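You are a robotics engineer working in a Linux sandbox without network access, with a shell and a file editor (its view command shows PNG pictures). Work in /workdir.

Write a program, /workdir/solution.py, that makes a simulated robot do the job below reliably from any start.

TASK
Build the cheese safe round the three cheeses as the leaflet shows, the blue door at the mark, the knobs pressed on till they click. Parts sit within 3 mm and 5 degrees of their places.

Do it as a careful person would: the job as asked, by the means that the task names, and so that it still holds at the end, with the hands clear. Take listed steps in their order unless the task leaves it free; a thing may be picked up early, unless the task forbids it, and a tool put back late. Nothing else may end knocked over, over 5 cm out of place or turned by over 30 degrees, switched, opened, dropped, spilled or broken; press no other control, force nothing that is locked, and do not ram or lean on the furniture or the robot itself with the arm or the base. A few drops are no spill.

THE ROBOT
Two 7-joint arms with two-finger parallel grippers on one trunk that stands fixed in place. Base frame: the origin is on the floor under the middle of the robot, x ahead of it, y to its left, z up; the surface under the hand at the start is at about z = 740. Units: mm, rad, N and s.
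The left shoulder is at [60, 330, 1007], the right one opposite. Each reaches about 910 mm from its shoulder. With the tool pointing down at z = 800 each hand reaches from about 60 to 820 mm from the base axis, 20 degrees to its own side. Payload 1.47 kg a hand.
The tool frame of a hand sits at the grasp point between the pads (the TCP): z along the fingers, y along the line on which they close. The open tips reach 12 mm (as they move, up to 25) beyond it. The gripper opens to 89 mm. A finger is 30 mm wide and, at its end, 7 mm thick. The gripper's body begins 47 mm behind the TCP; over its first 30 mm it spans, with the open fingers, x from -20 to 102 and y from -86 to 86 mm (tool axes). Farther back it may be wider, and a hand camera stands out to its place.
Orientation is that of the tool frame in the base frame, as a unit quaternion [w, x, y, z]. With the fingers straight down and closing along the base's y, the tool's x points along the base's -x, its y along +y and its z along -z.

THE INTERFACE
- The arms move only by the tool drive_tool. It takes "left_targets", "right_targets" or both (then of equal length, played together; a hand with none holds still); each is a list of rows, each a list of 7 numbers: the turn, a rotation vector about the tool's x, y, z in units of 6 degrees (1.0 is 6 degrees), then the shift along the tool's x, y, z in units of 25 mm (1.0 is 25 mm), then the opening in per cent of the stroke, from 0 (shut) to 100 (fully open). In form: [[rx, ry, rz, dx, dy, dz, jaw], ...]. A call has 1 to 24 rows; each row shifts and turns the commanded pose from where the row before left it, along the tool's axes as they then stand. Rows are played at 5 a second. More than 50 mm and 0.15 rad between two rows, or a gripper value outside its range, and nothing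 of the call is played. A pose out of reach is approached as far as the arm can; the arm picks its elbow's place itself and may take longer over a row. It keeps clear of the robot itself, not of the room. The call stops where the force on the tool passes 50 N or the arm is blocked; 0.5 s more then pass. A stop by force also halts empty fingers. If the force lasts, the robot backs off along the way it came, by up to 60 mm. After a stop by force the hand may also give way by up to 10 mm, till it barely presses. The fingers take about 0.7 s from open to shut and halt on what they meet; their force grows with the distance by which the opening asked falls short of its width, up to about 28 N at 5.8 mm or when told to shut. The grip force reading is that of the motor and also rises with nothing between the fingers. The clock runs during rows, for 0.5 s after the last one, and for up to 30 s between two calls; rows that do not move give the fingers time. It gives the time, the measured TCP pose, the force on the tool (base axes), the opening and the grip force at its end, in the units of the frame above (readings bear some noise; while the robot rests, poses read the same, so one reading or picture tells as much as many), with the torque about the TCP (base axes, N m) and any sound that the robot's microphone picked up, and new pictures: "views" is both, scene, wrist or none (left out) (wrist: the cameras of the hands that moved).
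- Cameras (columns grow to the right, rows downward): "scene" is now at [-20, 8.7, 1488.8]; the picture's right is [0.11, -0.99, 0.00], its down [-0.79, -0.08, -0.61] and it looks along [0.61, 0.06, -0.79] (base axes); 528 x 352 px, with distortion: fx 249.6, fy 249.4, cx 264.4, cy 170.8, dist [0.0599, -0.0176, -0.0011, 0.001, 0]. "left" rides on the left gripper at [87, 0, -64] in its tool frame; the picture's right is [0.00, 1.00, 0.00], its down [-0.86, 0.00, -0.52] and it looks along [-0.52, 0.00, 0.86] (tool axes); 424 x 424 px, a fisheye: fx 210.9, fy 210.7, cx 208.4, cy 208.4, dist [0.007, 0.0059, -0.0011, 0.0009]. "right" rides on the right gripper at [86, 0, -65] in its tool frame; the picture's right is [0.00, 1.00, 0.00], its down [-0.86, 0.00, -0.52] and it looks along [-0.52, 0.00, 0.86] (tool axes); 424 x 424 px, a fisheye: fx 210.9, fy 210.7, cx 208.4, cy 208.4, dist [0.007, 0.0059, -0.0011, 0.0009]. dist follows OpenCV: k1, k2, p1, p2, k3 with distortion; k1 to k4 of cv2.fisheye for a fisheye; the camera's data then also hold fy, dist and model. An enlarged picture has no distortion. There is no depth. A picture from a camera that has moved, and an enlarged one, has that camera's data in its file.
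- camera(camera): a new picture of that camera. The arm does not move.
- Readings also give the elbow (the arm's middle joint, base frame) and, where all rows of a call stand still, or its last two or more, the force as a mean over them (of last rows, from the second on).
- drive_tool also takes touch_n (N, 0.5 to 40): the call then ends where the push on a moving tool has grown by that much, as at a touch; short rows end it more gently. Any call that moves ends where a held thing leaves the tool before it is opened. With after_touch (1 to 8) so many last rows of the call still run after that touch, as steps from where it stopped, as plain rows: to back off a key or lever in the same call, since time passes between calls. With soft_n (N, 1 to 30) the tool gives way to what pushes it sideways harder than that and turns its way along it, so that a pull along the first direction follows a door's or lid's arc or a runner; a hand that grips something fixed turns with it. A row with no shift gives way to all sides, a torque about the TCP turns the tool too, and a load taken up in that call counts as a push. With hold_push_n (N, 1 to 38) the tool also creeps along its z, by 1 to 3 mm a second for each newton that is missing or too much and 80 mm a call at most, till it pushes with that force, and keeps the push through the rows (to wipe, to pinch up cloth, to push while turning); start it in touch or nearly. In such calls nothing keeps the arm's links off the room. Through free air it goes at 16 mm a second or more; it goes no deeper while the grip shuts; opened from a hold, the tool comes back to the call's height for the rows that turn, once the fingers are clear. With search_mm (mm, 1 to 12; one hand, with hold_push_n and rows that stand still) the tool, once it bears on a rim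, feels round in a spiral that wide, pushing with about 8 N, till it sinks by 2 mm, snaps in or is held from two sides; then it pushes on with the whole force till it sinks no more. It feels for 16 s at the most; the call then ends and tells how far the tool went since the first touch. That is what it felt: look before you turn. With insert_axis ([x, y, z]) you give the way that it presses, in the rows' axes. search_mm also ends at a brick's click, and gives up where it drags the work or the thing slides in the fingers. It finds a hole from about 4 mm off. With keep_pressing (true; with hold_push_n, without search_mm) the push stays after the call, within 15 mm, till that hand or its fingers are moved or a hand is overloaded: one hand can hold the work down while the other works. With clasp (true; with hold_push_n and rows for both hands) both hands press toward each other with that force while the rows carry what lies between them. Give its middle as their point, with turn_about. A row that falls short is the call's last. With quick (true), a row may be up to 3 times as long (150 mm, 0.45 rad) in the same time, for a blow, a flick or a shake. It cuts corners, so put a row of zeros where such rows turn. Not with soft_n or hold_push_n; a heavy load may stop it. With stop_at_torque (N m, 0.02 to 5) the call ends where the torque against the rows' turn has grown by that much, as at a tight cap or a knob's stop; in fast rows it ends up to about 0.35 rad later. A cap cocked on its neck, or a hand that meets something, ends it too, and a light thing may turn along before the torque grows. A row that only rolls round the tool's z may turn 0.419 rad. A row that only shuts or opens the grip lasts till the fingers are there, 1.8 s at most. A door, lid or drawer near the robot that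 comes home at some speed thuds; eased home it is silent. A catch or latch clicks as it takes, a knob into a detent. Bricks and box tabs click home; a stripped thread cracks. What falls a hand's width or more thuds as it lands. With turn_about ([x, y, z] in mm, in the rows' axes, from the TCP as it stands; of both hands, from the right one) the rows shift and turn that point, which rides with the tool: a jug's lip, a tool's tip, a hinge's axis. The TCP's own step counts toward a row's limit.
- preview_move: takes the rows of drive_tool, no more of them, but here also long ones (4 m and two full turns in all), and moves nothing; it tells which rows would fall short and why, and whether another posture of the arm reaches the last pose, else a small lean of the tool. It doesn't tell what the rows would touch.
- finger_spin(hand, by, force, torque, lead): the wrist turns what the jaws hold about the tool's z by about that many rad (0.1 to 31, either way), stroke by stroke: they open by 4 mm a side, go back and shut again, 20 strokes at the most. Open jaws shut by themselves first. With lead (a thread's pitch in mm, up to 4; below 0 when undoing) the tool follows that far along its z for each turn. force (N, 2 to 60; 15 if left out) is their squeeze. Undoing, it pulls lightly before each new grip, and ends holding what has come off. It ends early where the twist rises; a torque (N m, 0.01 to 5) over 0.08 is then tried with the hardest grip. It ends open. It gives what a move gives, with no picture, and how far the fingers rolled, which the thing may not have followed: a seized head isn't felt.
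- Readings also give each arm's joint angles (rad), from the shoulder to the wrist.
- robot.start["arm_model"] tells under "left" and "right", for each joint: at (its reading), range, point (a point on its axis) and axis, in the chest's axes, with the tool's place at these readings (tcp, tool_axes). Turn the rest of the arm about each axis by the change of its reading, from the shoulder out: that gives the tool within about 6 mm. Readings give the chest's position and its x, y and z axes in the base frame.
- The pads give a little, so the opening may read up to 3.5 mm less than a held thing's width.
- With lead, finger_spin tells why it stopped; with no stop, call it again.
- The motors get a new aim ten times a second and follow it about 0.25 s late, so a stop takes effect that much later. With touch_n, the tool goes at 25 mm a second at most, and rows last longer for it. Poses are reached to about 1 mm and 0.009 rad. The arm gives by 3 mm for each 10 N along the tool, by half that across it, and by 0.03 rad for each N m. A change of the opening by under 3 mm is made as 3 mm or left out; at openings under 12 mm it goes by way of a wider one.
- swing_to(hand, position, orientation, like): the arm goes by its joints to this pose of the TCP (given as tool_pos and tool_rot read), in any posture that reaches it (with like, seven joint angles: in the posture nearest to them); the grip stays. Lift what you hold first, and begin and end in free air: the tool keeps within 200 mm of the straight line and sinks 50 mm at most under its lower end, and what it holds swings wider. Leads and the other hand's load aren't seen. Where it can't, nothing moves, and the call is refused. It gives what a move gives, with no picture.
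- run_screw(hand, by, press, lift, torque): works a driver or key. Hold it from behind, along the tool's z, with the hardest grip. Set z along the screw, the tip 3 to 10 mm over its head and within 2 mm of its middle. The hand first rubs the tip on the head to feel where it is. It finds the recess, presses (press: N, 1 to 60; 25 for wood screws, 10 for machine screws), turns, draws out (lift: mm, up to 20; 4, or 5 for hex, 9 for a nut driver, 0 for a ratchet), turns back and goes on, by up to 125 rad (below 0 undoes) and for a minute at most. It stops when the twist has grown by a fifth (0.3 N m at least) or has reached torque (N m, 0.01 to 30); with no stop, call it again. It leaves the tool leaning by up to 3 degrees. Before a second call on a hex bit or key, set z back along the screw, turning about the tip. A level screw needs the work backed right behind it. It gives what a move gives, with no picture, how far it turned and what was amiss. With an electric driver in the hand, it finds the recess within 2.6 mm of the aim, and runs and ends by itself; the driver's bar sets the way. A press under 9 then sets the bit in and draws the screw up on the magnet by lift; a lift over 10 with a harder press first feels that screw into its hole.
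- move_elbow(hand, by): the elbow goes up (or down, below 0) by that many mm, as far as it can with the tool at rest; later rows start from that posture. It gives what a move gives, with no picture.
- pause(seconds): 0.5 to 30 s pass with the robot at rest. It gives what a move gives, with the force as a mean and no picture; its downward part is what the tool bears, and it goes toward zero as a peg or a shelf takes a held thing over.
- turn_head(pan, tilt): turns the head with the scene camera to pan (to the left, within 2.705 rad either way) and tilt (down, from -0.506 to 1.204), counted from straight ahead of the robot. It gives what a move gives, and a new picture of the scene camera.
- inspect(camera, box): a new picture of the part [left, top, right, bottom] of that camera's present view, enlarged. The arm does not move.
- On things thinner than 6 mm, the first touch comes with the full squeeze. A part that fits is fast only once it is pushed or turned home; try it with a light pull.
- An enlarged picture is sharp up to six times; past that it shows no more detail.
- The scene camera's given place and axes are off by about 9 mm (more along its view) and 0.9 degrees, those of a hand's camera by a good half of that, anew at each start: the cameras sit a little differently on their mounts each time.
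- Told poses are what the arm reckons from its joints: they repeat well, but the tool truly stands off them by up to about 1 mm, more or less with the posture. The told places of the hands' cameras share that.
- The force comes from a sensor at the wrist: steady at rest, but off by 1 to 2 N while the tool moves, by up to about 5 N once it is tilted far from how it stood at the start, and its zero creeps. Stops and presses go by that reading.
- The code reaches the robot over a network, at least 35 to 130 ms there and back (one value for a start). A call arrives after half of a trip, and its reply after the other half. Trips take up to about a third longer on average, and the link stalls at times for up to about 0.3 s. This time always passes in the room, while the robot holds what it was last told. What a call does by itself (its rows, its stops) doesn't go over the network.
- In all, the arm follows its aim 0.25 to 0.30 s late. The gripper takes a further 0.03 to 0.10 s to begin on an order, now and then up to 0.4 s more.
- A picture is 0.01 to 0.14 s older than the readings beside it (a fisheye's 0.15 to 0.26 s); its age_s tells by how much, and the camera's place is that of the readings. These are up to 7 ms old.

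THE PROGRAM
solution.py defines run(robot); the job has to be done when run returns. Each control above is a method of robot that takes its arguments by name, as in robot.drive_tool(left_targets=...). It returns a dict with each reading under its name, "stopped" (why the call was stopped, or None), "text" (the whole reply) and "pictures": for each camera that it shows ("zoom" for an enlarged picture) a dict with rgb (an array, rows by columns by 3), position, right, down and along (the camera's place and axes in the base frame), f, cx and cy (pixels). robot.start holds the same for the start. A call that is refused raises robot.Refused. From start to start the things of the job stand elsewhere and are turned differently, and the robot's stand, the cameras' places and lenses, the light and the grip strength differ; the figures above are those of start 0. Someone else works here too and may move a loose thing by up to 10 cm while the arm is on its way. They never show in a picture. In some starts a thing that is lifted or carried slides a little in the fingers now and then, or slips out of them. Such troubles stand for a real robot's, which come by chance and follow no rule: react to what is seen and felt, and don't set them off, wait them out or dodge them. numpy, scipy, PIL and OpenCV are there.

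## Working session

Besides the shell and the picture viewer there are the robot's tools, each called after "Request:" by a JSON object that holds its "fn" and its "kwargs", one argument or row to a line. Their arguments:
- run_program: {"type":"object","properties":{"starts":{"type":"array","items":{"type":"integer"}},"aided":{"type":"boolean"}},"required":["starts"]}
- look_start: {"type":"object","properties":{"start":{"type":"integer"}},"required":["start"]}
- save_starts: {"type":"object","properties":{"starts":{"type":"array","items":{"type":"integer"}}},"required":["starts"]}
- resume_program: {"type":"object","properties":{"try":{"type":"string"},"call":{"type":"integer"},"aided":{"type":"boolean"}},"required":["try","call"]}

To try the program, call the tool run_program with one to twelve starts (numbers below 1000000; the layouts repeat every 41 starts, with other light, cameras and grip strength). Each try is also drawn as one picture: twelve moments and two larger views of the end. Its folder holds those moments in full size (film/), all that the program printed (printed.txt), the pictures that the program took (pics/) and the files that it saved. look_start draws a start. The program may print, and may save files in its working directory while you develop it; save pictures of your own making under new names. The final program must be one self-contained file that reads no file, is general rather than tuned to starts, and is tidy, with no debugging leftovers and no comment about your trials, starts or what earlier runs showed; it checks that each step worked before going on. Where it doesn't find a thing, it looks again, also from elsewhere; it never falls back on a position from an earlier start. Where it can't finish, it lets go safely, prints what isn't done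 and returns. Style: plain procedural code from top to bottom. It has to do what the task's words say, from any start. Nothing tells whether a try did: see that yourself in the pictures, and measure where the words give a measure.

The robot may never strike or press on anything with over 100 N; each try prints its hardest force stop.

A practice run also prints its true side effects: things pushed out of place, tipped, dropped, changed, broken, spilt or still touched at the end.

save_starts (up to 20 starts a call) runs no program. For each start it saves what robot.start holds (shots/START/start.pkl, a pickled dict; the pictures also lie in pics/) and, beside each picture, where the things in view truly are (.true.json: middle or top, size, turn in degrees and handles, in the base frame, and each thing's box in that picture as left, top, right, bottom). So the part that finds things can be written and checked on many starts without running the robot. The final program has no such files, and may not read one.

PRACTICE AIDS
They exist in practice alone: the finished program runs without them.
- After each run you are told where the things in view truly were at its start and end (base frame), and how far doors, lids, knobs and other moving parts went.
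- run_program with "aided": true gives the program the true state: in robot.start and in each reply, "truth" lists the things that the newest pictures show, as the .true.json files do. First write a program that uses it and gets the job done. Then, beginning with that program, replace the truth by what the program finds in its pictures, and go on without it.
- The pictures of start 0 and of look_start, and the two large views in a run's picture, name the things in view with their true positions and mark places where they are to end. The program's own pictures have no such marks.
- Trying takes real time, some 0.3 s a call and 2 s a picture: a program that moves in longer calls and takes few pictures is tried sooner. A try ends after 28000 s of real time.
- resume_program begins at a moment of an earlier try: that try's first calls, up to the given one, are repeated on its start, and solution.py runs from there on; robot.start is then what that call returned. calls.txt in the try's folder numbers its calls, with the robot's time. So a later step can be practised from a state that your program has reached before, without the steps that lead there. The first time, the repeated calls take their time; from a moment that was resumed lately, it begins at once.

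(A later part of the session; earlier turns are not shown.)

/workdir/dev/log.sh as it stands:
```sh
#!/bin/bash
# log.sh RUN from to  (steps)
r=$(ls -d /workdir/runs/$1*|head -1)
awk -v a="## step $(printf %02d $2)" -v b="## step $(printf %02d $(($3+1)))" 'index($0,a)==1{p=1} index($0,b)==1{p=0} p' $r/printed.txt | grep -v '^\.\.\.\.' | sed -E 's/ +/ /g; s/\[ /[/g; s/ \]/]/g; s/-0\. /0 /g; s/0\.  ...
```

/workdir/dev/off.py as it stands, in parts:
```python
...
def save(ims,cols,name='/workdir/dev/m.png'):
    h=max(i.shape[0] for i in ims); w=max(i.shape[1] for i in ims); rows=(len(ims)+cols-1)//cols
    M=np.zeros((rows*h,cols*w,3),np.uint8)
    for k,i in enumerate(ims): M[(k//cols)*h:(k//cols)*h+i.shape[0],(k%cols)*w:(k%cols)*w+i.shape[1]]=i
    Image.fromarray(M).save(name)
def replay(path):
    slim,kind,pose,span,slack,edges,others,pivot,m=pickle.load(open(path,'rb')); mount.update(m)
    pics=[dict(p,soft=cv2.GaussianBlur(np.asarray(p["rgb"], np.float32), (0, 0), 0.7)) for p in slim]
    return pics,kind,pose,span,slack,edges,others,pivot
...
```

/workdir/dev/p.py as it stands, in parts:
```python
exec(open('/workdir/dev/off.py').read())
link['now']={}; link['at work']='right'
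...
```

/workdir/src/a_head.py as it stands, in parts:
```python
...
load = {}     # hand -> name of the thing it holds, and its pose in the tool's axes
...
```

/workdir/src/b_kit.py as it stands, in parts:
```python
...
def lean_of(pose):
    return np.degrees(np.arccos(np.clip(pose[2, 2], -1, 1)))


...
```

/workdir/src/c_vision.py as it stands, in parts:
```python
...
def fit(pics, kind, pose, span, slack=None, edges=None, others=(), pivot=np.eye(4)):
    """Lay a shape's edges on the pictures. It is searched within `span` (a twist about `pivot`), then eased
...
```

```bash
cd /workdir && ls runs/039_start51 | head -80; head -c 6000 runs/039_start51/printed.txt
```

```text
calls.txt
film
film.png
fit001.jpg
fit001.pkl
fit002.jpg
fit002.pkl
fit003.jpg
fit003.pkl
fit004.jpg
fit004.pkl
fit005.jpg
fit005.pkl
fit006.jpg
fit006.pkl
fit007.jpg
fit007.pkl
fit008.jpg
fit008.pkl
fit009.jpg
fit009.pkl
fit010.jpg
fit010.pkl
fit011.jpg
fit011.pkl
fit012.jpg
fit012.pkl
fit013.jpg
fit013.pkl
fit014.jpg
fit014.pkl
fit015.jpg
fit015.pkl
fit016.jpg
fit016.pkl
fit017.jpg
fit017.pkl
fit018.jpg
fit018.pkl
fit019.jpg
fit019.pkl
fit020.jpg
fit020.pkl
fit021.jpg
fit022.jpg
fit023.jpg
fit024.jpg
fit025.jpg
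fit026.jpg
fit027.jpg
fit028.jpg
fit029.jpg
fit030.jpg
fit031.jpg
fit032.jpg
fit032.pkl
fit033.jpg
fit034.jpg
fit034.pkl
fit035.jpg
fit036.jpg
fit036.pkl
fit037.jpg
fit038.jpg
fit038.pkl
fit039.jpg
fit039.pkl
fit040.jpg
fit040.pkl
fit041.jpg
fit041.pkl
fit042.jpg
fit042.pkl
fit043.jpg
fit043.pkl
fit044.jpg
fit044.pkl
fit045.jpg
fit045.pkl
fit046.jpg
@@ layout 10 [('roof', 'travel', 130, 0), ('knob', 'travel', 45, 150), ('knob', 'travel', 400, 190)]
## step 01 find_kit
  [12] fit#1 base d[ 0.26 -1.75  1.78 -0.31  0.25 -0.04] share 0.90 at [513.75  89.2  741.78] 88.0
  [12] fit#2 base d[ 0.26 -1.75  6.77 -0.3   0.24 -0.04] share 0.90 at [513.75  89.2  741.77] 88.0
  [12] fit#3 base d[ 0.25 -1.75 -3.2  -0.31  0.26 -0.05] share 0.90 at [513.75  89.19 741.8 ] 88.0
  [12] fit#4 base d[-0.58 -1.51  2.46  0.13  0.36 -0.1 ] share 0.41 at [513.48  88.37 732.46] 87.9
  [12] fit#5 base d[ 1.47 -1.   -0.68 -0.37 -0.15 -0.07] share 0.39 at [513.05  90.43 749.32] 87.9
  [15] fit#6 base d[ 0.6  -1.39  1.64 -0.15 -0.2  -0.1 ] share 0.94 at [516.41  92.55 741.64] 87.9
  [15] fit#7 base d[ 0.6  -1.39  6.64 -0.15 -0.2  -0.1 ] share 0.94 at [516.41  92.56 741.64] 87.9
  [15] fit#8 base d[ 0.6  -1.39 -3.35 -0.15 -0.21 -0.1 ] share 0.94 at [516.41  92.56 741.65] 87.9
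  [15] fit#9 base d[ 1.61 -2.56  3.92 -0.27 -0.6  -0.  ] share 0.44 at [517.62  93.52 733.92] 88.0
  [15] fit#10 base d[-0.25  0.76  0.75  0.56 -0.52  0.02] share 0.41 at [514.23  91.77 750.75] 88.0
  [18] fit#11 base d[ 0.93 -0.36  1.79  0.31 -0.29 -0.08] share 0.93 at [515.39  95.92 741.79] 87.9
  [18] fit#12 base d[-0.76 -0.51  2.58  0.03  0.31 -0.02] share 0.56 at [515.48  94.22 737.58] 88.0
  [18] fit#13 base d[ 0.93 -0.36 -3.21  0.31 -0.29 -0.09] share 0.93 at [515.39  95.92 741.79] 87.9
  [18] fit#14 base d[-3.38 -0.16  0.9  -0.02  1.31 -0.  ] share 0.47 at [515.04  91.62 730.9 ] 88.0
  [18] fit#15 base d[ 4.55  0.08 -0.29  0.27  0.11 -0.15] share 0.40 at [515.08  99.55 749.71] 87.9
  [21] fit#16 base d[-0.9  -1.9   1.25  0.49  0.08 -0.1 ] share 0.98 at [510.87  97.04 741.25] 87.9
  [21] fit#17 base d[-0.87 -1.86  6.09  0.38  0.09 -0.13] share 0.93 at [510.83  97.07 741.09] 87.9
  [21] fit#18 base d[-0.89 -1.9  -3.75  0.49  0.08 -0.1 ] share 0.98 at [510.87  97.04 741.25] 87.9
  [21] fit#19 base d[ 0.29 -5.43  3.15  0.2  -0.32  0.12] share 0.53 at [514.43  98.1  733.15] 88.1
  [21] fit#20 base d[ 3.77  2.86  0.03 -0.13 -0.6   0.28] share 0.50 at [506.28 101.86 750.03] 88.3
  [21] adjust t=37.2 ['right', 0.0] -> True pos [524.   86.7 985.4] F [ 0.3 -0.3 -0.3] w 88.7 g 0.1 [-2.92  1.27  2.9  -0.25  0.2   0.11] [512.01  93.  ] 87.92
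  [21] fit#21 base d[-1.91  6.   10.05  0.5   0.01  1.03] share 0.90 at [524.94  91.3  750.05] 89.0
  [21] fit#22 base d[-1.88  5.91 14.93  0.48  0.    1.02] share 0.90 at [525.03  91.32 749.93] 89.0
  [21] fit#23 base d[-1.97  7.6   5.15 -1.17  0.4   0.6 ] share 1.00 at [523.34  91.29 750.15] 88.6
  [21] fit#24 base d[-0.88  8.01 16.29  0.64 -0.38  1.06] share 0.67 at [522.97  92.39 746.29] 89.1
  [21] fit#25 base d[-1.98  7.63  0.19 -1.17  0.4   0.6 ] share 1.00 at [523.3   91.28 750.19] 88.6
  [21] adjust t=37.2 ['scene', 1.0] -> True [-2.25 -1.59  2.02 -1.13  0.12  0.8 ] [512.01  93.  ] 87.92
  [21] fit#26 roof d[-0.26  1.25  0.33  0.05 -0.04 -0.31] share 0.95 at [ 481.24 -212.68  740.33] -87.3
  [21] fit#27 roof d[-0.26  1.25  0.33  0.05 -0.04 -0.31] share 0.95 at [ 481.24 -212.68  740.33] -87.3
  [21] fit#28 post rack d[-2.35 -1.88 -0.09  0.01 -0.01  2.65] share 0.93 at [376.93 395.82 739.91] -105.3
  [21] fit#29 post rack d[-2.35 -1.88 -0.1   0.01 -0.01  2.66] share 0.93 at [376.93 395.81 739.9 ] -105.3
  [21] fit#30 panel rack d[-0.98  6.02 -0.1   0.02 -0.01 -2.04] share 0.99 at [578.56 368.5  739.9 ] -77.0
  [21] fit#31 panel rack d[-0.98  6.01 -0.1   0.02 -0.   -2.04] share 0.98 at [578.55 368.5  739.9 ] -77.0
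== 01: call 21 t=37.2 real 103 q [0.05 0.9  1.27]
base 512.0,93.0,87.9 | roof 481.2,-212.7,-87.3 | post rack 376.9,395.8,-105.3 | post 1 400.8,482.6,-105.3 | post 2 384.9,424.7,-105.3 | post 3 369.0,366.9,-105.3 | post 4 353.1,309.0,-105.3 | panel rack 578.6,368.5,-77.0 | panel 1 517.2,354.4,-77.0 | panel 2 558.1,363.8,-77.0 | panel 3 599.0,373.2,-77.0 | door 640.0,382.6,-77.0 | leaflet 747.0,42.0,-95.0 | cheese 1 438.0,-381.0,0.0 | cheese 2 309.0,-222.0,0.0 | cheese 3 327.0,-384.0,0.0 | knob 1 336.0,81.0,0.0 | knob 2 297.0,0.0,0.0 | knob 3 372.0,174.0,0.0 | knob 4 441.0,-45.0,0.0
## step 02 place_base
  site [512.01  93.  ] from [512.01  93.  ] turn 0 strain [1.53] ['knob 1', 'knob 3', 'knob 4']
  [21] grasp cost 1.1 right knob 1 at [336.  81. 740.] tilt 0
  [24] fit#32 knob d[ 0.02 -0.87  0.    0.    0.    0.  ] share 0.96 at [337.52  80.13 740.  ] 0.0
  [27] set_jaw t=57.8 ['right', 17.0] ->  pos [337.5  79.4 768.3] F [0.2 0.1 0.2] w 18.8 g 17.8 
  [31] hand#33 knob 1 slid [ 0.04  0.38 -0.07 -0.02  0.    0.05] merit 0.82 truth-belief [-1.41  0.87 -0.17]
  [33] settle t=63.7 ['right'] ->  pos [336.3  83.4 788.9] F [ 0.1  0.  -0.1] w 18.8 g 18.1 miss [-0.51 -0.23 -0.67] rot [ 0.01 -0.02 -0.05]
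  [34] lower t=65.8 ['right', 4.0] -> -0.03 pos [336.2  83.2 768.2] F [0.1 0.  0.1] w 18.8 g 17.7 
  [35] set_jaw t=66.8 ['right', 42.0] ->  pos [336.2  83.1 768.1] F [ 0.2 -0.1  0.1] w 42.0 g 0.0 
  [36] grasp cost 1.4 right knob 3 at [372. 174. 740.] tilt 0
  [39] fit#34 knob d[2.43 0.67 0.   0.   0.   0.  ] share 0.99 at [372.93 173.17 740.  ] 0.0
  [42] set_jaw t=77.3 ['right', 17.0] ->  pos [372.3 172.9 767.4] F [0.1 0.  0.2] w 18.8 g 17.1 
  [48] hand#35 knob 3 slid [ 0.24  0.85 -0.11  0.07  0.    0.  ] merit 0.93 truth-belief [-0.1   1.07 -0.42]
  [49] settle t=95.2 ['right'] ->  pos [ 670.9 -238.5  787.2] F [ 0.5 -0.1 -0.1] w 18.8 g 17.4 miss [ 0.12 -0.46  0.08] rot [-0.16 -0.23  0.23]
  [50] lower t=97.2 ['right', 4.0] -> -0.18 pos [ 670.8 -238.4  767.1] F [0.3 0.  0.3] w 18.8 g 18.0 
  [51] set_jaw t=98.2 ['right', 42.0] ->  pos [ 670.6 -239.4  767.2] F [0.2 0.1 0.1] w 42.0 g 0.1 
  [52] grasp cost 1.6 right knob 4 at [441. -45. 740.] tilt 0
  [55] fit#36 knob d[0.71 0.95 0.   0.   0.   0.  ] share 0.93 at [441.71 -45.55 740.  ] 0.0
  [58] set_jaw t=109.9 ['right', 17.0] ->  pos [442.3 -45.6 767.2] F [0.1 0.  0.1] w 19.2 g 18.1 
  [62] hand#37 knob 4 slid [ 0.83  1.44 -1.02  1.12 -0.    0.  ] merit 0.91 truth-belief [ -2.29  73.58 -47.84]
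  [63
```

```bash
cd /workdir && dev/log.sh 039_start51 2 5 | head -120
```

```text
## step 02 place_base
 site [512.01 93.] from [512.01 93.] turn 0 strain [1.53] ['knob 1', 'knob 3', 'knob 4']
 [21] grasp cost 1.1 right knob 1 at [336. 81. 740.] tilt 0
 [24] fit#32 knob d[0.02 -0.87 0 0 0 0.] share 0.96 at [337.52 80.13 740.] 0.0
 [27] set_jaw t=57.8 ['right', 17.0] -> pos [337.5 79.4 768.3] F [0.2 0.1 0.2] w 18.8 g 17.8 
 [31] hand#33 knob 1 slid [0.04 0.38 -0.07 -0.02 0 0.05] merit 0.82 truth-belief [-1.41 0.87 -0.17]
 [33] settle t=63.7 ['right'] -> pos [336.3 83.4 788.9] F [0.1 0 -0.1] w 18.8 g 18.1 miss [-0.51 -0.23 -0.67] rot [0.01 -0.02 -0.05]
 [34] lower t=65.8 ['right', 4.0] -> -0.03 pos [336.2 83.2 768.2] F [0.1 0 0.1] w 18.8 g 17.7 
 [35] set_jaw t=66.8 ['right', 42.0] -> pos [336.2 83.1 768.1] F [0.2 -0.1 0.1] w 42.0 g 0.0 
 [36] grasp cost 1.4 right knob 3 at [372. 174. 740.] tilt 0
 [39] fit#34 knob d[2.43 0.67 0 0 0 0.] share 0.99 at [372.93 173.17 740.] 0.0
 [42] set_jaw t=77.3 ['right', 17.0] -> pos [372.3 172.9 767.4] F [0.1 0 0.2] w 18.8 g 17.1 
 [48] hand#35 knob 3 slid [0.24 0.85 -0.11 0.07 0 0.] merit 0.93 truth-belief [-0.1 1.07 -0.42]
 [49] settle t=95.2 ['right'] -> pos [670.9 -238.5 787.2] F [0.5 -0.1 -0.1] w 18.8 g 17.4 miss [0.12 -0.46 0.08] rot [-0.16 -0.23 0.23]
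 [50] lower t=97.2 ['right', 4.0] -> -0.18 pos [670.8 -238.4 767.1] F [0.3 0 0.3] w 18.8 g 18.0 
 [51] set_jaw t=98.2 ['right', 42.0] -> pos [670.6 -239.4 767.2] F [0.2 0.1 0.1] w 42.0 g 0.1 
 [52] grasp cost 1.6 right knob 4 at [441. -45. 740.] tilt 0
 [55] fit#36 knob d[0.71 0.95 0 0 0 0.] share 0.93 at [441.71 -45.55 740.] 0.0
 [58] set_jaw t=109.9 ['right', 17.0] -> pos [442.3 -45.6 767.2] F [0.1 0 0.1] w 19.2 g 18.1 
 [62] hand#37 knob 4 slid [0.83 1.44 -1.02 1.12 0 0.] merit 0.91 truth-belief [-2.29 73.58 -47.84]
 [63] settle t=119.3 ['right'] -> pos [670.3 -311.8 786.8] F [0.2 -0.2 -0.1] w 19.2 g 17.4 miss [0.12 0.13 -0.64] rot [0.14 0.43 -0.02]
 [64] lower t=121.5 ['right', 4.0] -> 0.34 pos [671.2 -312.4 766.5] F [0.3 0.1 0.3] w 18.8 g 17.5 
 [65] set_jaw t=122.5 ['right', 42.0] -> pos [671.2 -312.3 766.4] F [0.2 0.1 0.] w 42.4 g 0.0 
== 02: call 66 t=123.5 real 253 q [-0.56 0.82 0.78]
base 512.0,93.0,87.9 | roof 481.2,-212.7,-87.3 | post rack 376.9,395.8,-105.3 | post 1 400.8,482.6,-105.3 | post 2 384.9,424.7,-105.3 | post 3 369.0,366.9,-105.3 | post 4
## step 03 install cheese
 [66] grasp cost 2.8 right cheese 1 at [438. -381. 740.] tilt 0
 [69] fit#38 cheese d[0.28 -0.6 0 0 0 0.] share 0.46 at [439.78 -383.1 740.] 0.0
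 [69] fit#39 cheese d[3.91 4.74 0 0 0 -4.85] share 0.30 at [425.47 -376.24 765.] -4.9
 [69] fit#40 cheese d[6.34 0.31 0 0 0 1.31] share 0.38 at [429.46 -388.42 765.] 31.3
 [69] fit#41 cheese d[6.14 -0.21 0 0 0 2.12] share 0.34 at [434.34 -393.2 765.] 62.1
 [69] fit#42 cheese d[5.15 -1.78 0 0 0 -12.11] share 0.24 at [437.5 -394.95 765.] 77.9
 [69] fit#43 cheese d[3.99 -3.7 0 0 0 4.38] share 0.37 at [450.87 -392.04 765.] 124.4
 [69] fit#44 cheese d[-3.46 -4.09 0 0 0 -0.95] share 0.34 at [459.98 -389.94 765.] 149.1
 [69] fit#45 cheese d[-3.9 -4.74 0 0 0 -4.75] share 0.28 at [461.33 -379.25 765.] 175.2
 [69] fit#46 cheese d[-6.37 -0.31 0 0 0 1.26] share 0.36 at [460.25 -369.71 765.] -148.7
 [69] fit#47 cheese d[-6.14 0.22 0 0 0 2.11] share 0.35 at [451.18 -361.38 765.] -117.9
 [69] fit#48 cheese d[-5.16 1.8 0 0 0 -12.47] share 0.23 at [445.19 -359.77 765.] -102.5
 [69] fit#49 cheese d[-4. 3.7 0 0 0 4.31] share 0.38 at [430.56 -362.31 765.] -55.7
 [69] fit#50 cheese d[3.43 4.08 0 0 0 -1.03] share 0.32 at [429.09 -371.4 765.] -31.0
 [71] follow cheese 1 False [438. -381.] -> [438. -381.]
!! [71] t=129.2 TROUBLE ('the cheese is not where it was',) in locate < pick_up < install < persist < persist < build
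 [81] fit#51 base d[-0.02 -0.01 -0.09 -0.04 0.02 -0.03] share 1.00 at [512.02 92.98 739.91] 87.9
 [81] fit#52 base d[-0.02 -0.01 -0.09 -0.04 0.02 -0.03] share 1.00 at [512.02 92.98 739.91] 87.9
 [81] fit#53 roof d[0.13 -0.15 0.36 0.06 -0.05 -0.02] share 0.93 at [481.09 -212.81 740.36] -87.3
 [81] fit#54 roof d[0.12 -0.15 0.37 0.06 -0.05 -0.02] share 0.93 at [481.09 -212.81 740.37] -87.3
 [81] fit#55 post rack d[0.16 0.02 -0.11 0.01 -0.01 0.] share 0.96 at [376.91 395.65 739.89] -105.3
 [81] fit#56 post rack d[0.16 0.02 -0.1 0.01 -0.01 0.] share 0.96 at [376.91 395.65 739.9] -105.3
 [81] fit#57 panel rack d[0.08 0.24 -0.05 0.02 0 0.21] share 0.94 at [578.81 368.48 739.95] -76.8
 [81] fit#58 panel rack d[0.08 0.24 -0.04 0.02 0 0.22] share 0.94 at [578.82 368.47 739.96] -76.8
@@ found []
 [81] grasp cost 3.0 right cheese 3 at [327. -384. 740.] tilt 0
 [84] fit#59 cheese d[-1.48 2.76 0 0 0 0.] share 0.10 at [340.52 -366.24 740.] 0.0
 [84] fit#60 cheese d[-3.29 -0.68 0 0 0 -5.47] share 0.04 at [320.79 -367.96 765.] -5.5
 [84] fit#61 cheese d[6.5 -0.34 0 0 0 -15.05] share 0.09 at [330.41 -370.69 765.] 14.9
 [84] fit#62 cheese d[3.21 2.91 0 0 0 -2.64] share 0.00 at [331.37 -379.92 765.] 57.4
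 [84] fit#63 cheese d[4.53 -4.75 0 0 0 6.18] share 0.06 at [348.69 -382.36 765.] 96.2
 [84] fit#64 cheese d[3.32 -1.71 0 0 0 3.7] share 0.06 at [351.81 -380.24 765.] 123.7
 [84] fit#65 cheese d[3.52 -3.65 0 0 0 0.08] share 0.06 at [356.38 -373.06 765.] 150.1
 [84] fit#66 cheese d[3.29 0.68 0 0 0 -5.47] share 0.04 at [356.63 -371.39 765.] 174.5
 [84] fit#67 cheese d[-6.5 0.34 0 0 0 -15.05] share 0.09 at [365.19 -361.41 765.] -165.1
 [84] fit#68 cheese d[-3.21 -2.91 0 0 0 -2.64] share 0.00 at [350.79 -349.61 765.] -122.6
 [84] fit#69 cheese d[-4.51 4.78 0 0 0 6.26] share 0.06 at [344.82 -346.59 765.] -83.7
 [84] fit#70 cheese d[-3.32 1.71 0 0 0 3.7] share 0.06 at [331.84 -350.3 765.] -56.3
 [84] fit#71 cheese d[-3.52 3.65 0 0 0 0.08] share 0.06 at [325.17 -355.1 765.] -29.9
 [86] follow cheese 3 False [327. -384.] -> [327. -384.]
!! [86] t=150.4 TROUBLE ('the cheese is not where it was',) in locate < pick_up < install < persist < persist < build
 [95] fit#72 base d[-0.04 0.07 0.05 -0.03 0.01 -0.01] share 1.00 at [511.94 92.96 740.05] 87.9
 [95] fit#73 base d[-0.04 0.07 0.05 -0.03 0.01 -0.01] share 1.00 at [511.94 92.96 740.05] 87.9
 [95] fit#74 roof d[-0.07 -0.03 0.32 0.07 -0.03 -0.01] share 0.94 at [481.2 -212.61 740.32] -87.3
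 [95] fit#75 roof d[-0.07 -0.03 0.32 0.07 -0.03 -0.01] share 0.94 at [481.2 -212.61 740.32] -87.3
 [95] fit#76 post rack d[0.15 0.03 -0.1 0.01 -0.01 0.01] share 0.99 at [376.92 395.67 739.9] -105.3
 [95] fit#77 post rack d[0.13 0.03 -0.1 0.01 -0.01 0.] share 0.99 at [376.93 395.68 739.9] -105.3
 [95] fit#78 panel rack d[0.04 0.3 -0.06 0.01 -0.01 0.06] share 0.93 at [578.87 368.53 739.94] -77.0
 [95] fit#79 panel rack d[0.03 0.3 -0.06 0.01 -0.01 0.06] share 0.93 at [578.86 368.54 739.94] -77.0
@@ found []
 [95] grasp cost 3.2 right cheese 1 at [438. -384. 740.] tilt 0
 [98] fit#80 cheese d[-0.02 0.67 0 0 0 0.] share 0.54 at [439.48 -380.33 740.] 0.0
 [98] fit#81 cheese d[6.23 -1.47 0 0 0 7.4] share 0.31 at [427.88 -384.79 765.] 7.4
 [98] fit#82 cheese d[0.98 -2.96 0 0 0 -7.23] share 0.30 at [425.23 -390.04 765.] 22.8
 [98] fit#83 cheese d[-2.93 -5.21 0 0 0 2.98] share 0.28 at [434.37 -402.17 765.] 63.0
 [98] fit#84 cheese d[-4.63 0.27 0 0 0 4.77] share 0.27 at [440.73 -403.56 765.] 94.8
 [98] fit#85 cheese d[-6.67 -0.48 0 0 0 7.63] share 0.37 at [454.24 -400.79 765.] 127.6
 [98] fit#86 cheese d[-5.49 1.18 0 0 0 -10.] share 0.36 at [457.45 -396.34 765.] 140.0
 [98] fit#87 cheese d[-6.24 1.47 0 0 0 7.4] share 0.31 at [463.59 -380.15 765.] -172.6
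 [98] fit#88 cheese d[-0.98 2.96 0 0 0 -7.23] share 0.30 at [458.43 -376.11 765.] -157.2
 [98] fit#89 cheese d[2.93 5.23 0 0 0 2.93] share 0.28 at [450.75 -370.12 765.] -117.1
 [98] fit#90 cheese d[4.63 -0.25 0 0 0 4.72] share 0.27 at [437.76 -367.69 765.] -85.3
 [98] fit#91 cheese d[6.65 0.48 0 0 0 7.63] share 0.37 at [432.26 -372.26 765.] -52.4
 [98] fit#92 cheese d[5.5 -1.17 0 0 0 -9.94] share 0.35 at [429.88 -373.21 765.] -39.9
 [100] follow cheese 1 False [438. -384.] -> [438. -384.]
!! [100] t=167.0 TROUBLE ('the cheese is not where it was',) in locate < pick_up < install < persist < persist < build
 [109] fit#93 base d[-0.03 -0.05 -0.05 -0.05 0.03 0.03] share 1.00 at [512.06 92.96 739.95] 87.9
 [109] fit#94 base d[-0.03 -0.05 -0.05 -0.05 0.03 0.03] share 1.00 at [512.06 92.96 739.95] 87.9
 [109] fit#95 roof d[-0.02 0.01 0.33 0.06 -0.06 -0.01] share 0.95 at [481.24 -212.66 740.33] -87.3
 [109] fit#96 roof d[-0.02 0 0.33 0.06 -0.06 -0.01] share 0.95 at [481.24 -212.65 740.33] -87.3
 [109] fit#97 post rack d[0.27 -0.06 -0.1 0.01 -0.01 -0.01] share 0.99 at [376.81 395.58 739.9] -105.4
 [109] fit#98 post rack d[0.26 -0.05 -0.1 0.01 -0.01 -0.01] share 0.99 at [376.81 395.58 739.9] -105.4
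 [109] fit#99 panel rack d[0.09 0.14 -0.08 0.02 -0.01 0.13] share 0.95 at [578.72 368.45 739.92] -76.9
 [109] fit#100 panel rack d[0.09 0.14 -0.08 0.02 -0.01 0.13] share 0.94 at [578.71 368.45 739.92] -76.9
@@ found []
 [109] grasp cost 3.2 right cheese 1 at [438. -381. 740.] tilt 0
 [112] fit#101 cheese d[0.13 -0.66 0 0 0 0.] share 0.54 at [439.63 -380.16 740.] 0.0
 [112] fit#102 cheese d[1.93 -2.27 0 0 0 9.11] share 0.32 at [423.66 -384.62 765.] 9.1
 [112] fit#103 cheese d[0.87 -3.15 0 0 0 -5.01] share 0.34 at [425.52 -389.4 765.] 25.0
 [112] fit#104 cheese d[-3.82 -5.73 0 0 0 5.82] share 0.29 at [435.18 -402.09 765.] 65.8
 [112] fit#105 cheese d[-5.82 -0.1 0 0 0 5.01] share 0.26 at [441.17 -403.25 765.] 95.0
 [112] fit#106 cheese d[7.07 1.02 0 0 0 2.04] share 0.32 at [444.63 -389.14 765.] 122.0
 [112] fit#107 cheese d[-6.2 2.02 0 0 0 -9.78] share 0.33 at [457.69 -395.87 765.] 140.2
 [112] fit#108 cheese d[-2.01 2.2 0 0 0 9.42] share 0.29 at [459.26 -378.75 765.] -170.6
 [112] fit#109 cheese d[-0.87 3.15 0 0 0 -5.01] share 0.33 at [458.14 -374.19 765.] -155.0
 [112] fit#110 cheese d[3.82 5.73 0 0 0 5.8] share 0.29 at [449.93 -369.25 765.] -114.2
 [112] fit#111 cheese d[5.81 0.13 0 0 0 4.84] share 0.26 at [438.11 -367.37 765.] -85.2
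 [112] fit#112 cheese d[-7.06 -1.01 0 0 0 2.] share 0.31 at [425.56 -358.62 765.] -58.0
 [112] fit#113 cheese d[6.2 -2.02 0 0 0 -9.77] share 0.33 at [430.02 -372.84 765.] -39.8
 [114] follow cheese 1 False [438. -381.] -> [438. -381.]
!! [114] t=184.0 TROUBLE ('the cheese is not where it was',) in locate < pick_up < install < persist < persist < build
 [123] fit#114 base d[-0.03 0 -0.06 -0.04 0.02 -0.02] share 1.00 at [512.01 92.97 739.94] 87.9
 [123] fit#115 base d[-0.03 0 -0.06 -0.04 0.02 -0.02] share 1.00 at [512.01 92.97 739.94] 87.9
 [123] fit#116 roof d[0.09 -0.09 0.3 0.06 -0.04 -0.02] share 0.94 at [481.15 -212.77 740.3] -87.3
```

View /workdir/runs/039_start51/film.png

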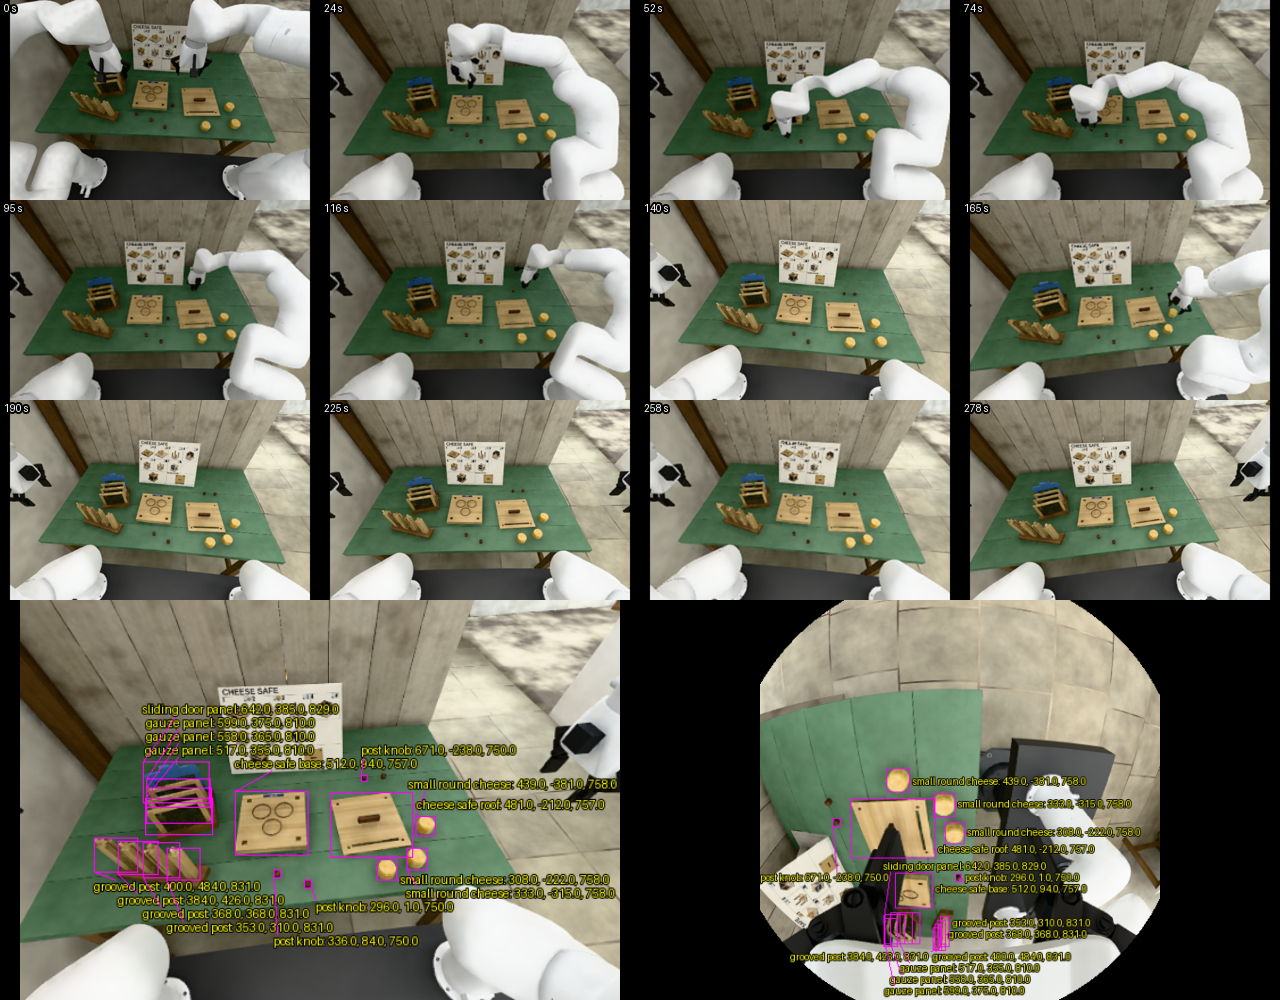

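```bash
cd /workdir && cat > dev/t18.py <<'E'
exec(open('/workdir/dev/off.py').read())
ims=[np.array(Image.open(f'/workdir/runs/039_start51/fit{n:03d}.jpg')) for n in (38,80)]
pics,*_=replay('/workdir/runs/039_start51/fit080.pkl'); ims.append(np.asarray(pics[0]['rgb']))
f=pickle.load(open('/workdir/runs/039_start51/follow086.pkl','rb')); ims.append(np.asarray(f[0]['rgb']))
save(ims,2)
E
python dev/t18.py
```

```text
(no output)
```

View /workdir/dev/m.png

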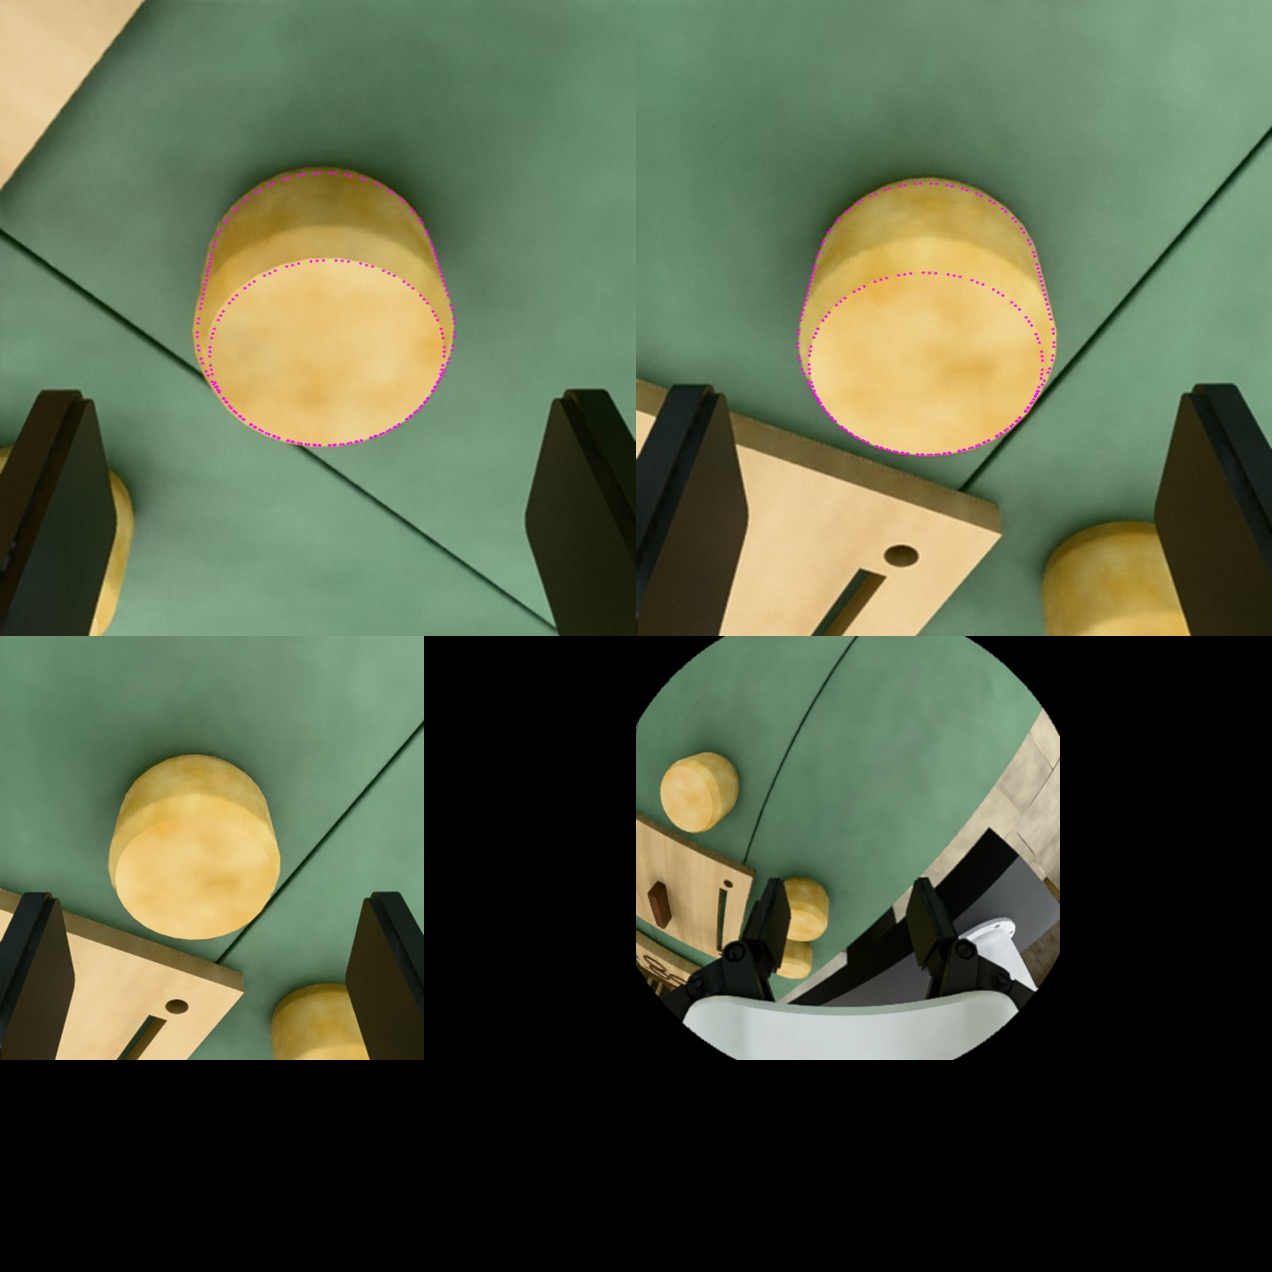

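```bash
cd /workdir && cat > dev/t18.py <<'E'
exec(open('/workdir/dev/off.py').read())
import re
cases=[]
for r in sorted(glob.glob('/workdir/runs/03[3-9]_*')):
    seen=set()
    for l in open(r+'/printed.txt'):
        m=re.match(r'\s+\[(\d+)\] fit#(\d+) (cheese|knob) .* share ([\d.]+)',l)
        if m and m[1] not in seen:
            seen.add(m[1]); cases.append((r,int(m[2]),m[3],float(m[4])))
pickle.dump(cases,open('/workdir/dev/roundcases.pkl','wb'))
for kind in('cheese','knob'):
  by={}
  for r,n,k,s in cases:
    if k==kind: by.setdefault(r[-11:],[]).append(s)
  for r in by: print(kind,r,by[r])
E
python dev/t18.py
```

```text
cheese 033_start12 [0.89, 0.96, 0.88]
cheese 033_start13 [0.76, 0.91, 0.89, 0.93]
cheese 033_start14 [0.96, 0.93, 0.92]
cheese 033_start15 [0.93, 0.95, 0.9]
cheese 033_start16 [0.9, 0.92, 0.94]
cheese 033_start17 [0.89, 0.92, 0.93, 0.94]
cheese 033_start18 [0.95, 0.07, 0.96, 1.0]
cheese 033_start19 [0.94, 0.89, 0.94]
cheese 039_start42 [0.95, 0.95, 0.97]
cheese 039_start43 [0.9, 0.19, 0.87, 0.95, 0.12, 0.39, 0.13, 0.4, 0.38, 0.22, 0.37, 0.28, 0.36, 0.39, 0.31, 0.41, 0.3, 0.37]
cheese 039_start44 [0.95, 0.93, 0.93]
cheese 039_start46 [0.94, 0.91, 0.93, 0.16, 0.12, 0.2, 0.08, 0.17, 0.2, 0.13, 0.18, 0.11]
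cheese 039_start51 [0.46, 0.1, 0.54, 0.54, 0.54, 0.44, 0.55, 0.55, 0.52]
cheese 039_start57 [0.96, 0.92, 0.93]
cheese 039_start59 [0.92, 0.88, 0.93, 0.95]
cheese 039_start60 [0.94, 0.93, 0.76]
knob 033_start12 [0.69, 0.84, 0.63, 0.71, 0.78, 0.81, 0.73, 0.77]
knob 033_start13 [0.97, 0.87, 0.97, 0.97, 0.96, 0.97, 0.92, 0.98]
knob 033_start14 [0.93, 0.88, 0.84, 0.94, 0.9, 0.99, 0.93, 0.88]
knob 033_start15 [0.57, 0.78, 0.0, 0.65, 0.73, 0.85, 0.78, 0.72, 0.74, 0.78, 0.09, 0.14, 0.0]
knob 033_start16 [0.93, 0.94, 0.87, 0.95, 0.69, 0.71, 0.99]
knob 033_start17 [0.94, 0.76, 0.88, 0.89, 0.85, 0.94, 0.93]
knob 033_start18 [0.9, 0.88, 0.88, 0.92, 0.92, 0.0, 0.69, 0.15]
knob 033_start19 [0.96, 0.96, 0.98, 0.97, 0.95, 0.98]
knob 034_start15 [0.67, 0.76, 0.74, 0.62, 0.76, 0.7, 0.39, 0.0, 0.74, 0.34, 0.77, 0.35, 0.62, 0.33]
knob 039_start42 [0.92, 0.95, 0.99, 0.98, 1.0, 0.95, 0.87, 0.86]
knob 039_start43 [0.95, 0.95, 0.96]
knob 039_start44 [1.0, 0.99, 0.97, 0.96, 1.0, 1.0, 0.99, 1.0]
knob 039_start46 [1.0, 1.0, 0.98, 1.0]
knob 039_start51 [0.96, 0.99, 0.93]
knob 039_start57 [0.99, 0.96, 0.89, 0.91, 0.95, 1.0, 0.99, 0.97, 0.91]
knob 039_start59 [0.97, 1.0, 1.0, 0.98, 0.97, 0.95, 1.0, 1.0]
knob 039_start60 [0.96, 1.0]
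```

```bash
cd /workdir && cat > dev/t19.py <<'E'
exec(open('/workdir/dev/off.py').read())
cases=pickle.load(open('/workdir/dev/roundcases.pkl','rb'))
for kind in('cheese','knob'):
  by={}
  for r,n,k,s in cases:
    if k==kind and s>0.43:
        pics,kind,pose,span,slack,edges,others,pivot=replay(f'{r}/fit{n:03d}.pkl')
        if lean_of(pose)>20: continue
        Q,sh=fit(pics,kind,pose,span,[4,4,4,0,0,0],edges,others,pivot)
        by.setdefault(r[-11:],[]).append(f'{s:.2f}>{sh:.2f}({Q[2,3]-740:+.1f})')
  for r in by: print(kind,r,' '.join(by[r]))
E
python dev/t19.py
```

```text
cheese 033_start12 0.89>0.93(+0.4) 0.96>0.96(+0.0) 0.88>0.92(+0.4)
cheese 033_start13 0.76>0.91(+0.8) 0.91>0.92(+0.4) 0.89>0.90(+0.4) 0.93>0.93(+0.4)
cheese 033_start14 0.96>0.95(+0.2) 0.93>0.93(+0.4) 0.92>0.95(+0.5)
cheese 033_start15 0.93>0.94(+0.3) 0.95>0.95(+0.1) 0.90>0.90(+0.2)
cheese 033_start16 0.90>0.94(+0.5) 0.92>0.94(+0.4) 0.94>0.94(+0.5)
cheese 033_start17 0.89>0.92(+0.3) 0.92>0.94(+0.5) 0.93>0.95(+0.4) 0.94>0.94(+0.5)
cheese 033_start18 0.95>0.95(-0.0) 0.96>0.96(+0.0) 1.00>1.00(+0.0)
cheese 033_start19 0.94>0.96(+0.6) 0.89>0.96(+0.7) 0.94>0.95(+0.4)
cheese 039_start42 0.95>0.97(+0.5) 0.95>0.97(+0.6) 0.97>0.98(+0.5)
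cheese 039_start43 0.90>0.93(+0.6) 0.87>0.90(+0.4) 0.95>0.96(+0.3)
cheese 039_start44 0.95>0.98(+0.5) 0.93>0.96(+0.4) 0.93>0.93(+0.4)
cheese 039_start46 0.94>0.96(+0.4) 0.91>0.91(+0.2) 0.93>0.94(+0.4)
cheese 039_start51 0.46>0.93(+1.8) 0.54>0.86(+1.1) 0.54>0.87(+1.1) 0.54>0.85(+1.1) 0.44>0.88(+1.3) 0.55>0.85(+1.2) 0.55>0.88(+1.2) 0.52>0.84(+1.3)
cheese 039_start57 0.96>0.96(+0.1) 0.92>0.93(+0.1) 0.93>0.93(+0.0)
cheese 039_start59 0.92>0.93(+0.4) 0.88>0.91(+0.4) 0.93>0.93(+0.2) 0.95>0.94(-0.1)
cheese 039_start60 0.94>0.97(+0.7) 0.93>0.97(+0.6) 0.76>0.97(+0.8)
knob 033_start12 0.69>0.92(+0.0) 0.84>1.00(+0.4) 0.63>0.86(+0.0) 0.71>0.96(+0.1) 0.78>1.00(+0.4) 0.81>1.00(+0.2) 0.73>1.00(+0.2) 0.77>1.00(+0.4)
knob 033_start13 0.97>0.99(+0.6) 0.87>0.98(+0.6) 0.97>0.99(+1.0) 0.97>0.99(+0.7) 0.96>1.00(+0.8) 0.97>1.00(+0.8) 0.92>0.98(+0.5) 0.98>1.00(+0.7)
knob 033_start14 0.93>1.00(+0.7) 0.88>0.99(+0.6) 0.84>1.00(+0.2) 0.94>1.00(+0.9) 0.90>1.00(+0.7) 0.99>1.00(+0.8) 0.93>1.00(+0.7) 0.88>1.00(+0.8)
knob 033_start15 0.57>0.94(+0.0) 0.78>1.00(+0.1) 0.65>1.00(-0.1) 0.73>1.00(+0.0) 0.85>1.00(+0.3) 0.78>0.95(+0.5) 0.72>1.00(-0.2) 0.74>0.97(-0.1) 0.78>0.97(+0.3)
knob 033_start16 0.93>1.00(+0.9) 0.94>1.00(+0.8) 0.87>0.95(+0.8) 0.95>1.00(+0.7) 0.69>1.00(-0.4) 0.71>1.00(-0.1) 0.99>1.00(+0.9)
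knob 033_start17 0.94>1.00(+0.9) 0.76>0.95(+0.6) 0.88>1.00(+0.5) 0.89>0.99(+0.8) 0.85>1.00(+0.6) 0.94>0.99(+0.7) 0.93>1.00(+0.6)
knob 033_start18 0.90>0.90(+0.8) 0.88>1.00(+0.7) 0.88>0.95(+0.7) 0.92>0.96(+0.9) 0.92>0.94(+1.2) 0.69>0.90(+0.6)
knob 033_start19 0.96>0.99(+0.9) 0.96>0.98(+0.9) 0.98>0.99(+1.1) 0.97>0.99(+1.0) 0.95>1.00(+1.0) 0.98>0.98(+1.0)
knob 034_start15 0.67>0.93(+0.3) 0.76>0.96(+0.0) 0.74>1.00(-0.0) 0.62>0.92(+0.1) 0.76>0.97(+0.3) 0.70>0.93(+0.0) 0.74>0.91(+0.0) 0.77>0.93(+0.4) 0.62>0.88(+0.1)
knob 039_start42 0.92>0.94(+1.0) 0.95>0.96(+0.7) 0.99>1.00(+1.1) 0.98>1.00(+1.3) 1.00>1.00(+0.7) 0.95>0.94(+0.1) 0.87>0.87(+0.8) 0.86>0.86(+0.6)
knob 039_start43 0.95>0.95(+1.1) 0.95>0.95(+0.9) 0.96>0.98(+0.9)
knob 039_start44 1.00>1.00(+0.7) 0.99>1.00(+1.0) 0.97>0.98(+0.9) 0.96>0.96(+170.6) 1.00>1.00(+170.8) 1.00>1.00(+0.8) 0.99>0.99(+0.6) 1.00>1.00(+0.7)
knob 039_start46 1.00>1.00(+0.7) 1.00>1.00(+0.7) 0.98>0.97(+0.5) 1.00>1.00(+0.9)
knob 039_start51 0.96>0.95(+0.7) 0.99>1.00(+1.1) 0.93>0.94(+0.8)
knob 039_start57 0.99>0.99(-0.1) 0.96>0.96(-0.3) 0.89>0.90(-0.3) 0.91>0.92(-0.2) 0.95>0.95(+0.2) 1.00>1.00(+0.5) 0.99>1.00(+1.0) 0.97>0.97(+1.0) 0.91>0.92(+0.4)
knob 039_start59 0.97>0.98(+0.3) 1.00>1.00(+0.5) 1.00>1.00(+0.3) 0.98>0.99(+0.5) 0.97>0.98(+0.6) 0.95>0.97(+0.8) 1.00>1.00(+0.7) 1.00>1.00(+1.0)
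knob 039_start60 0.96>0.96(+1.0) 1.00>1.00(+1.0)
```

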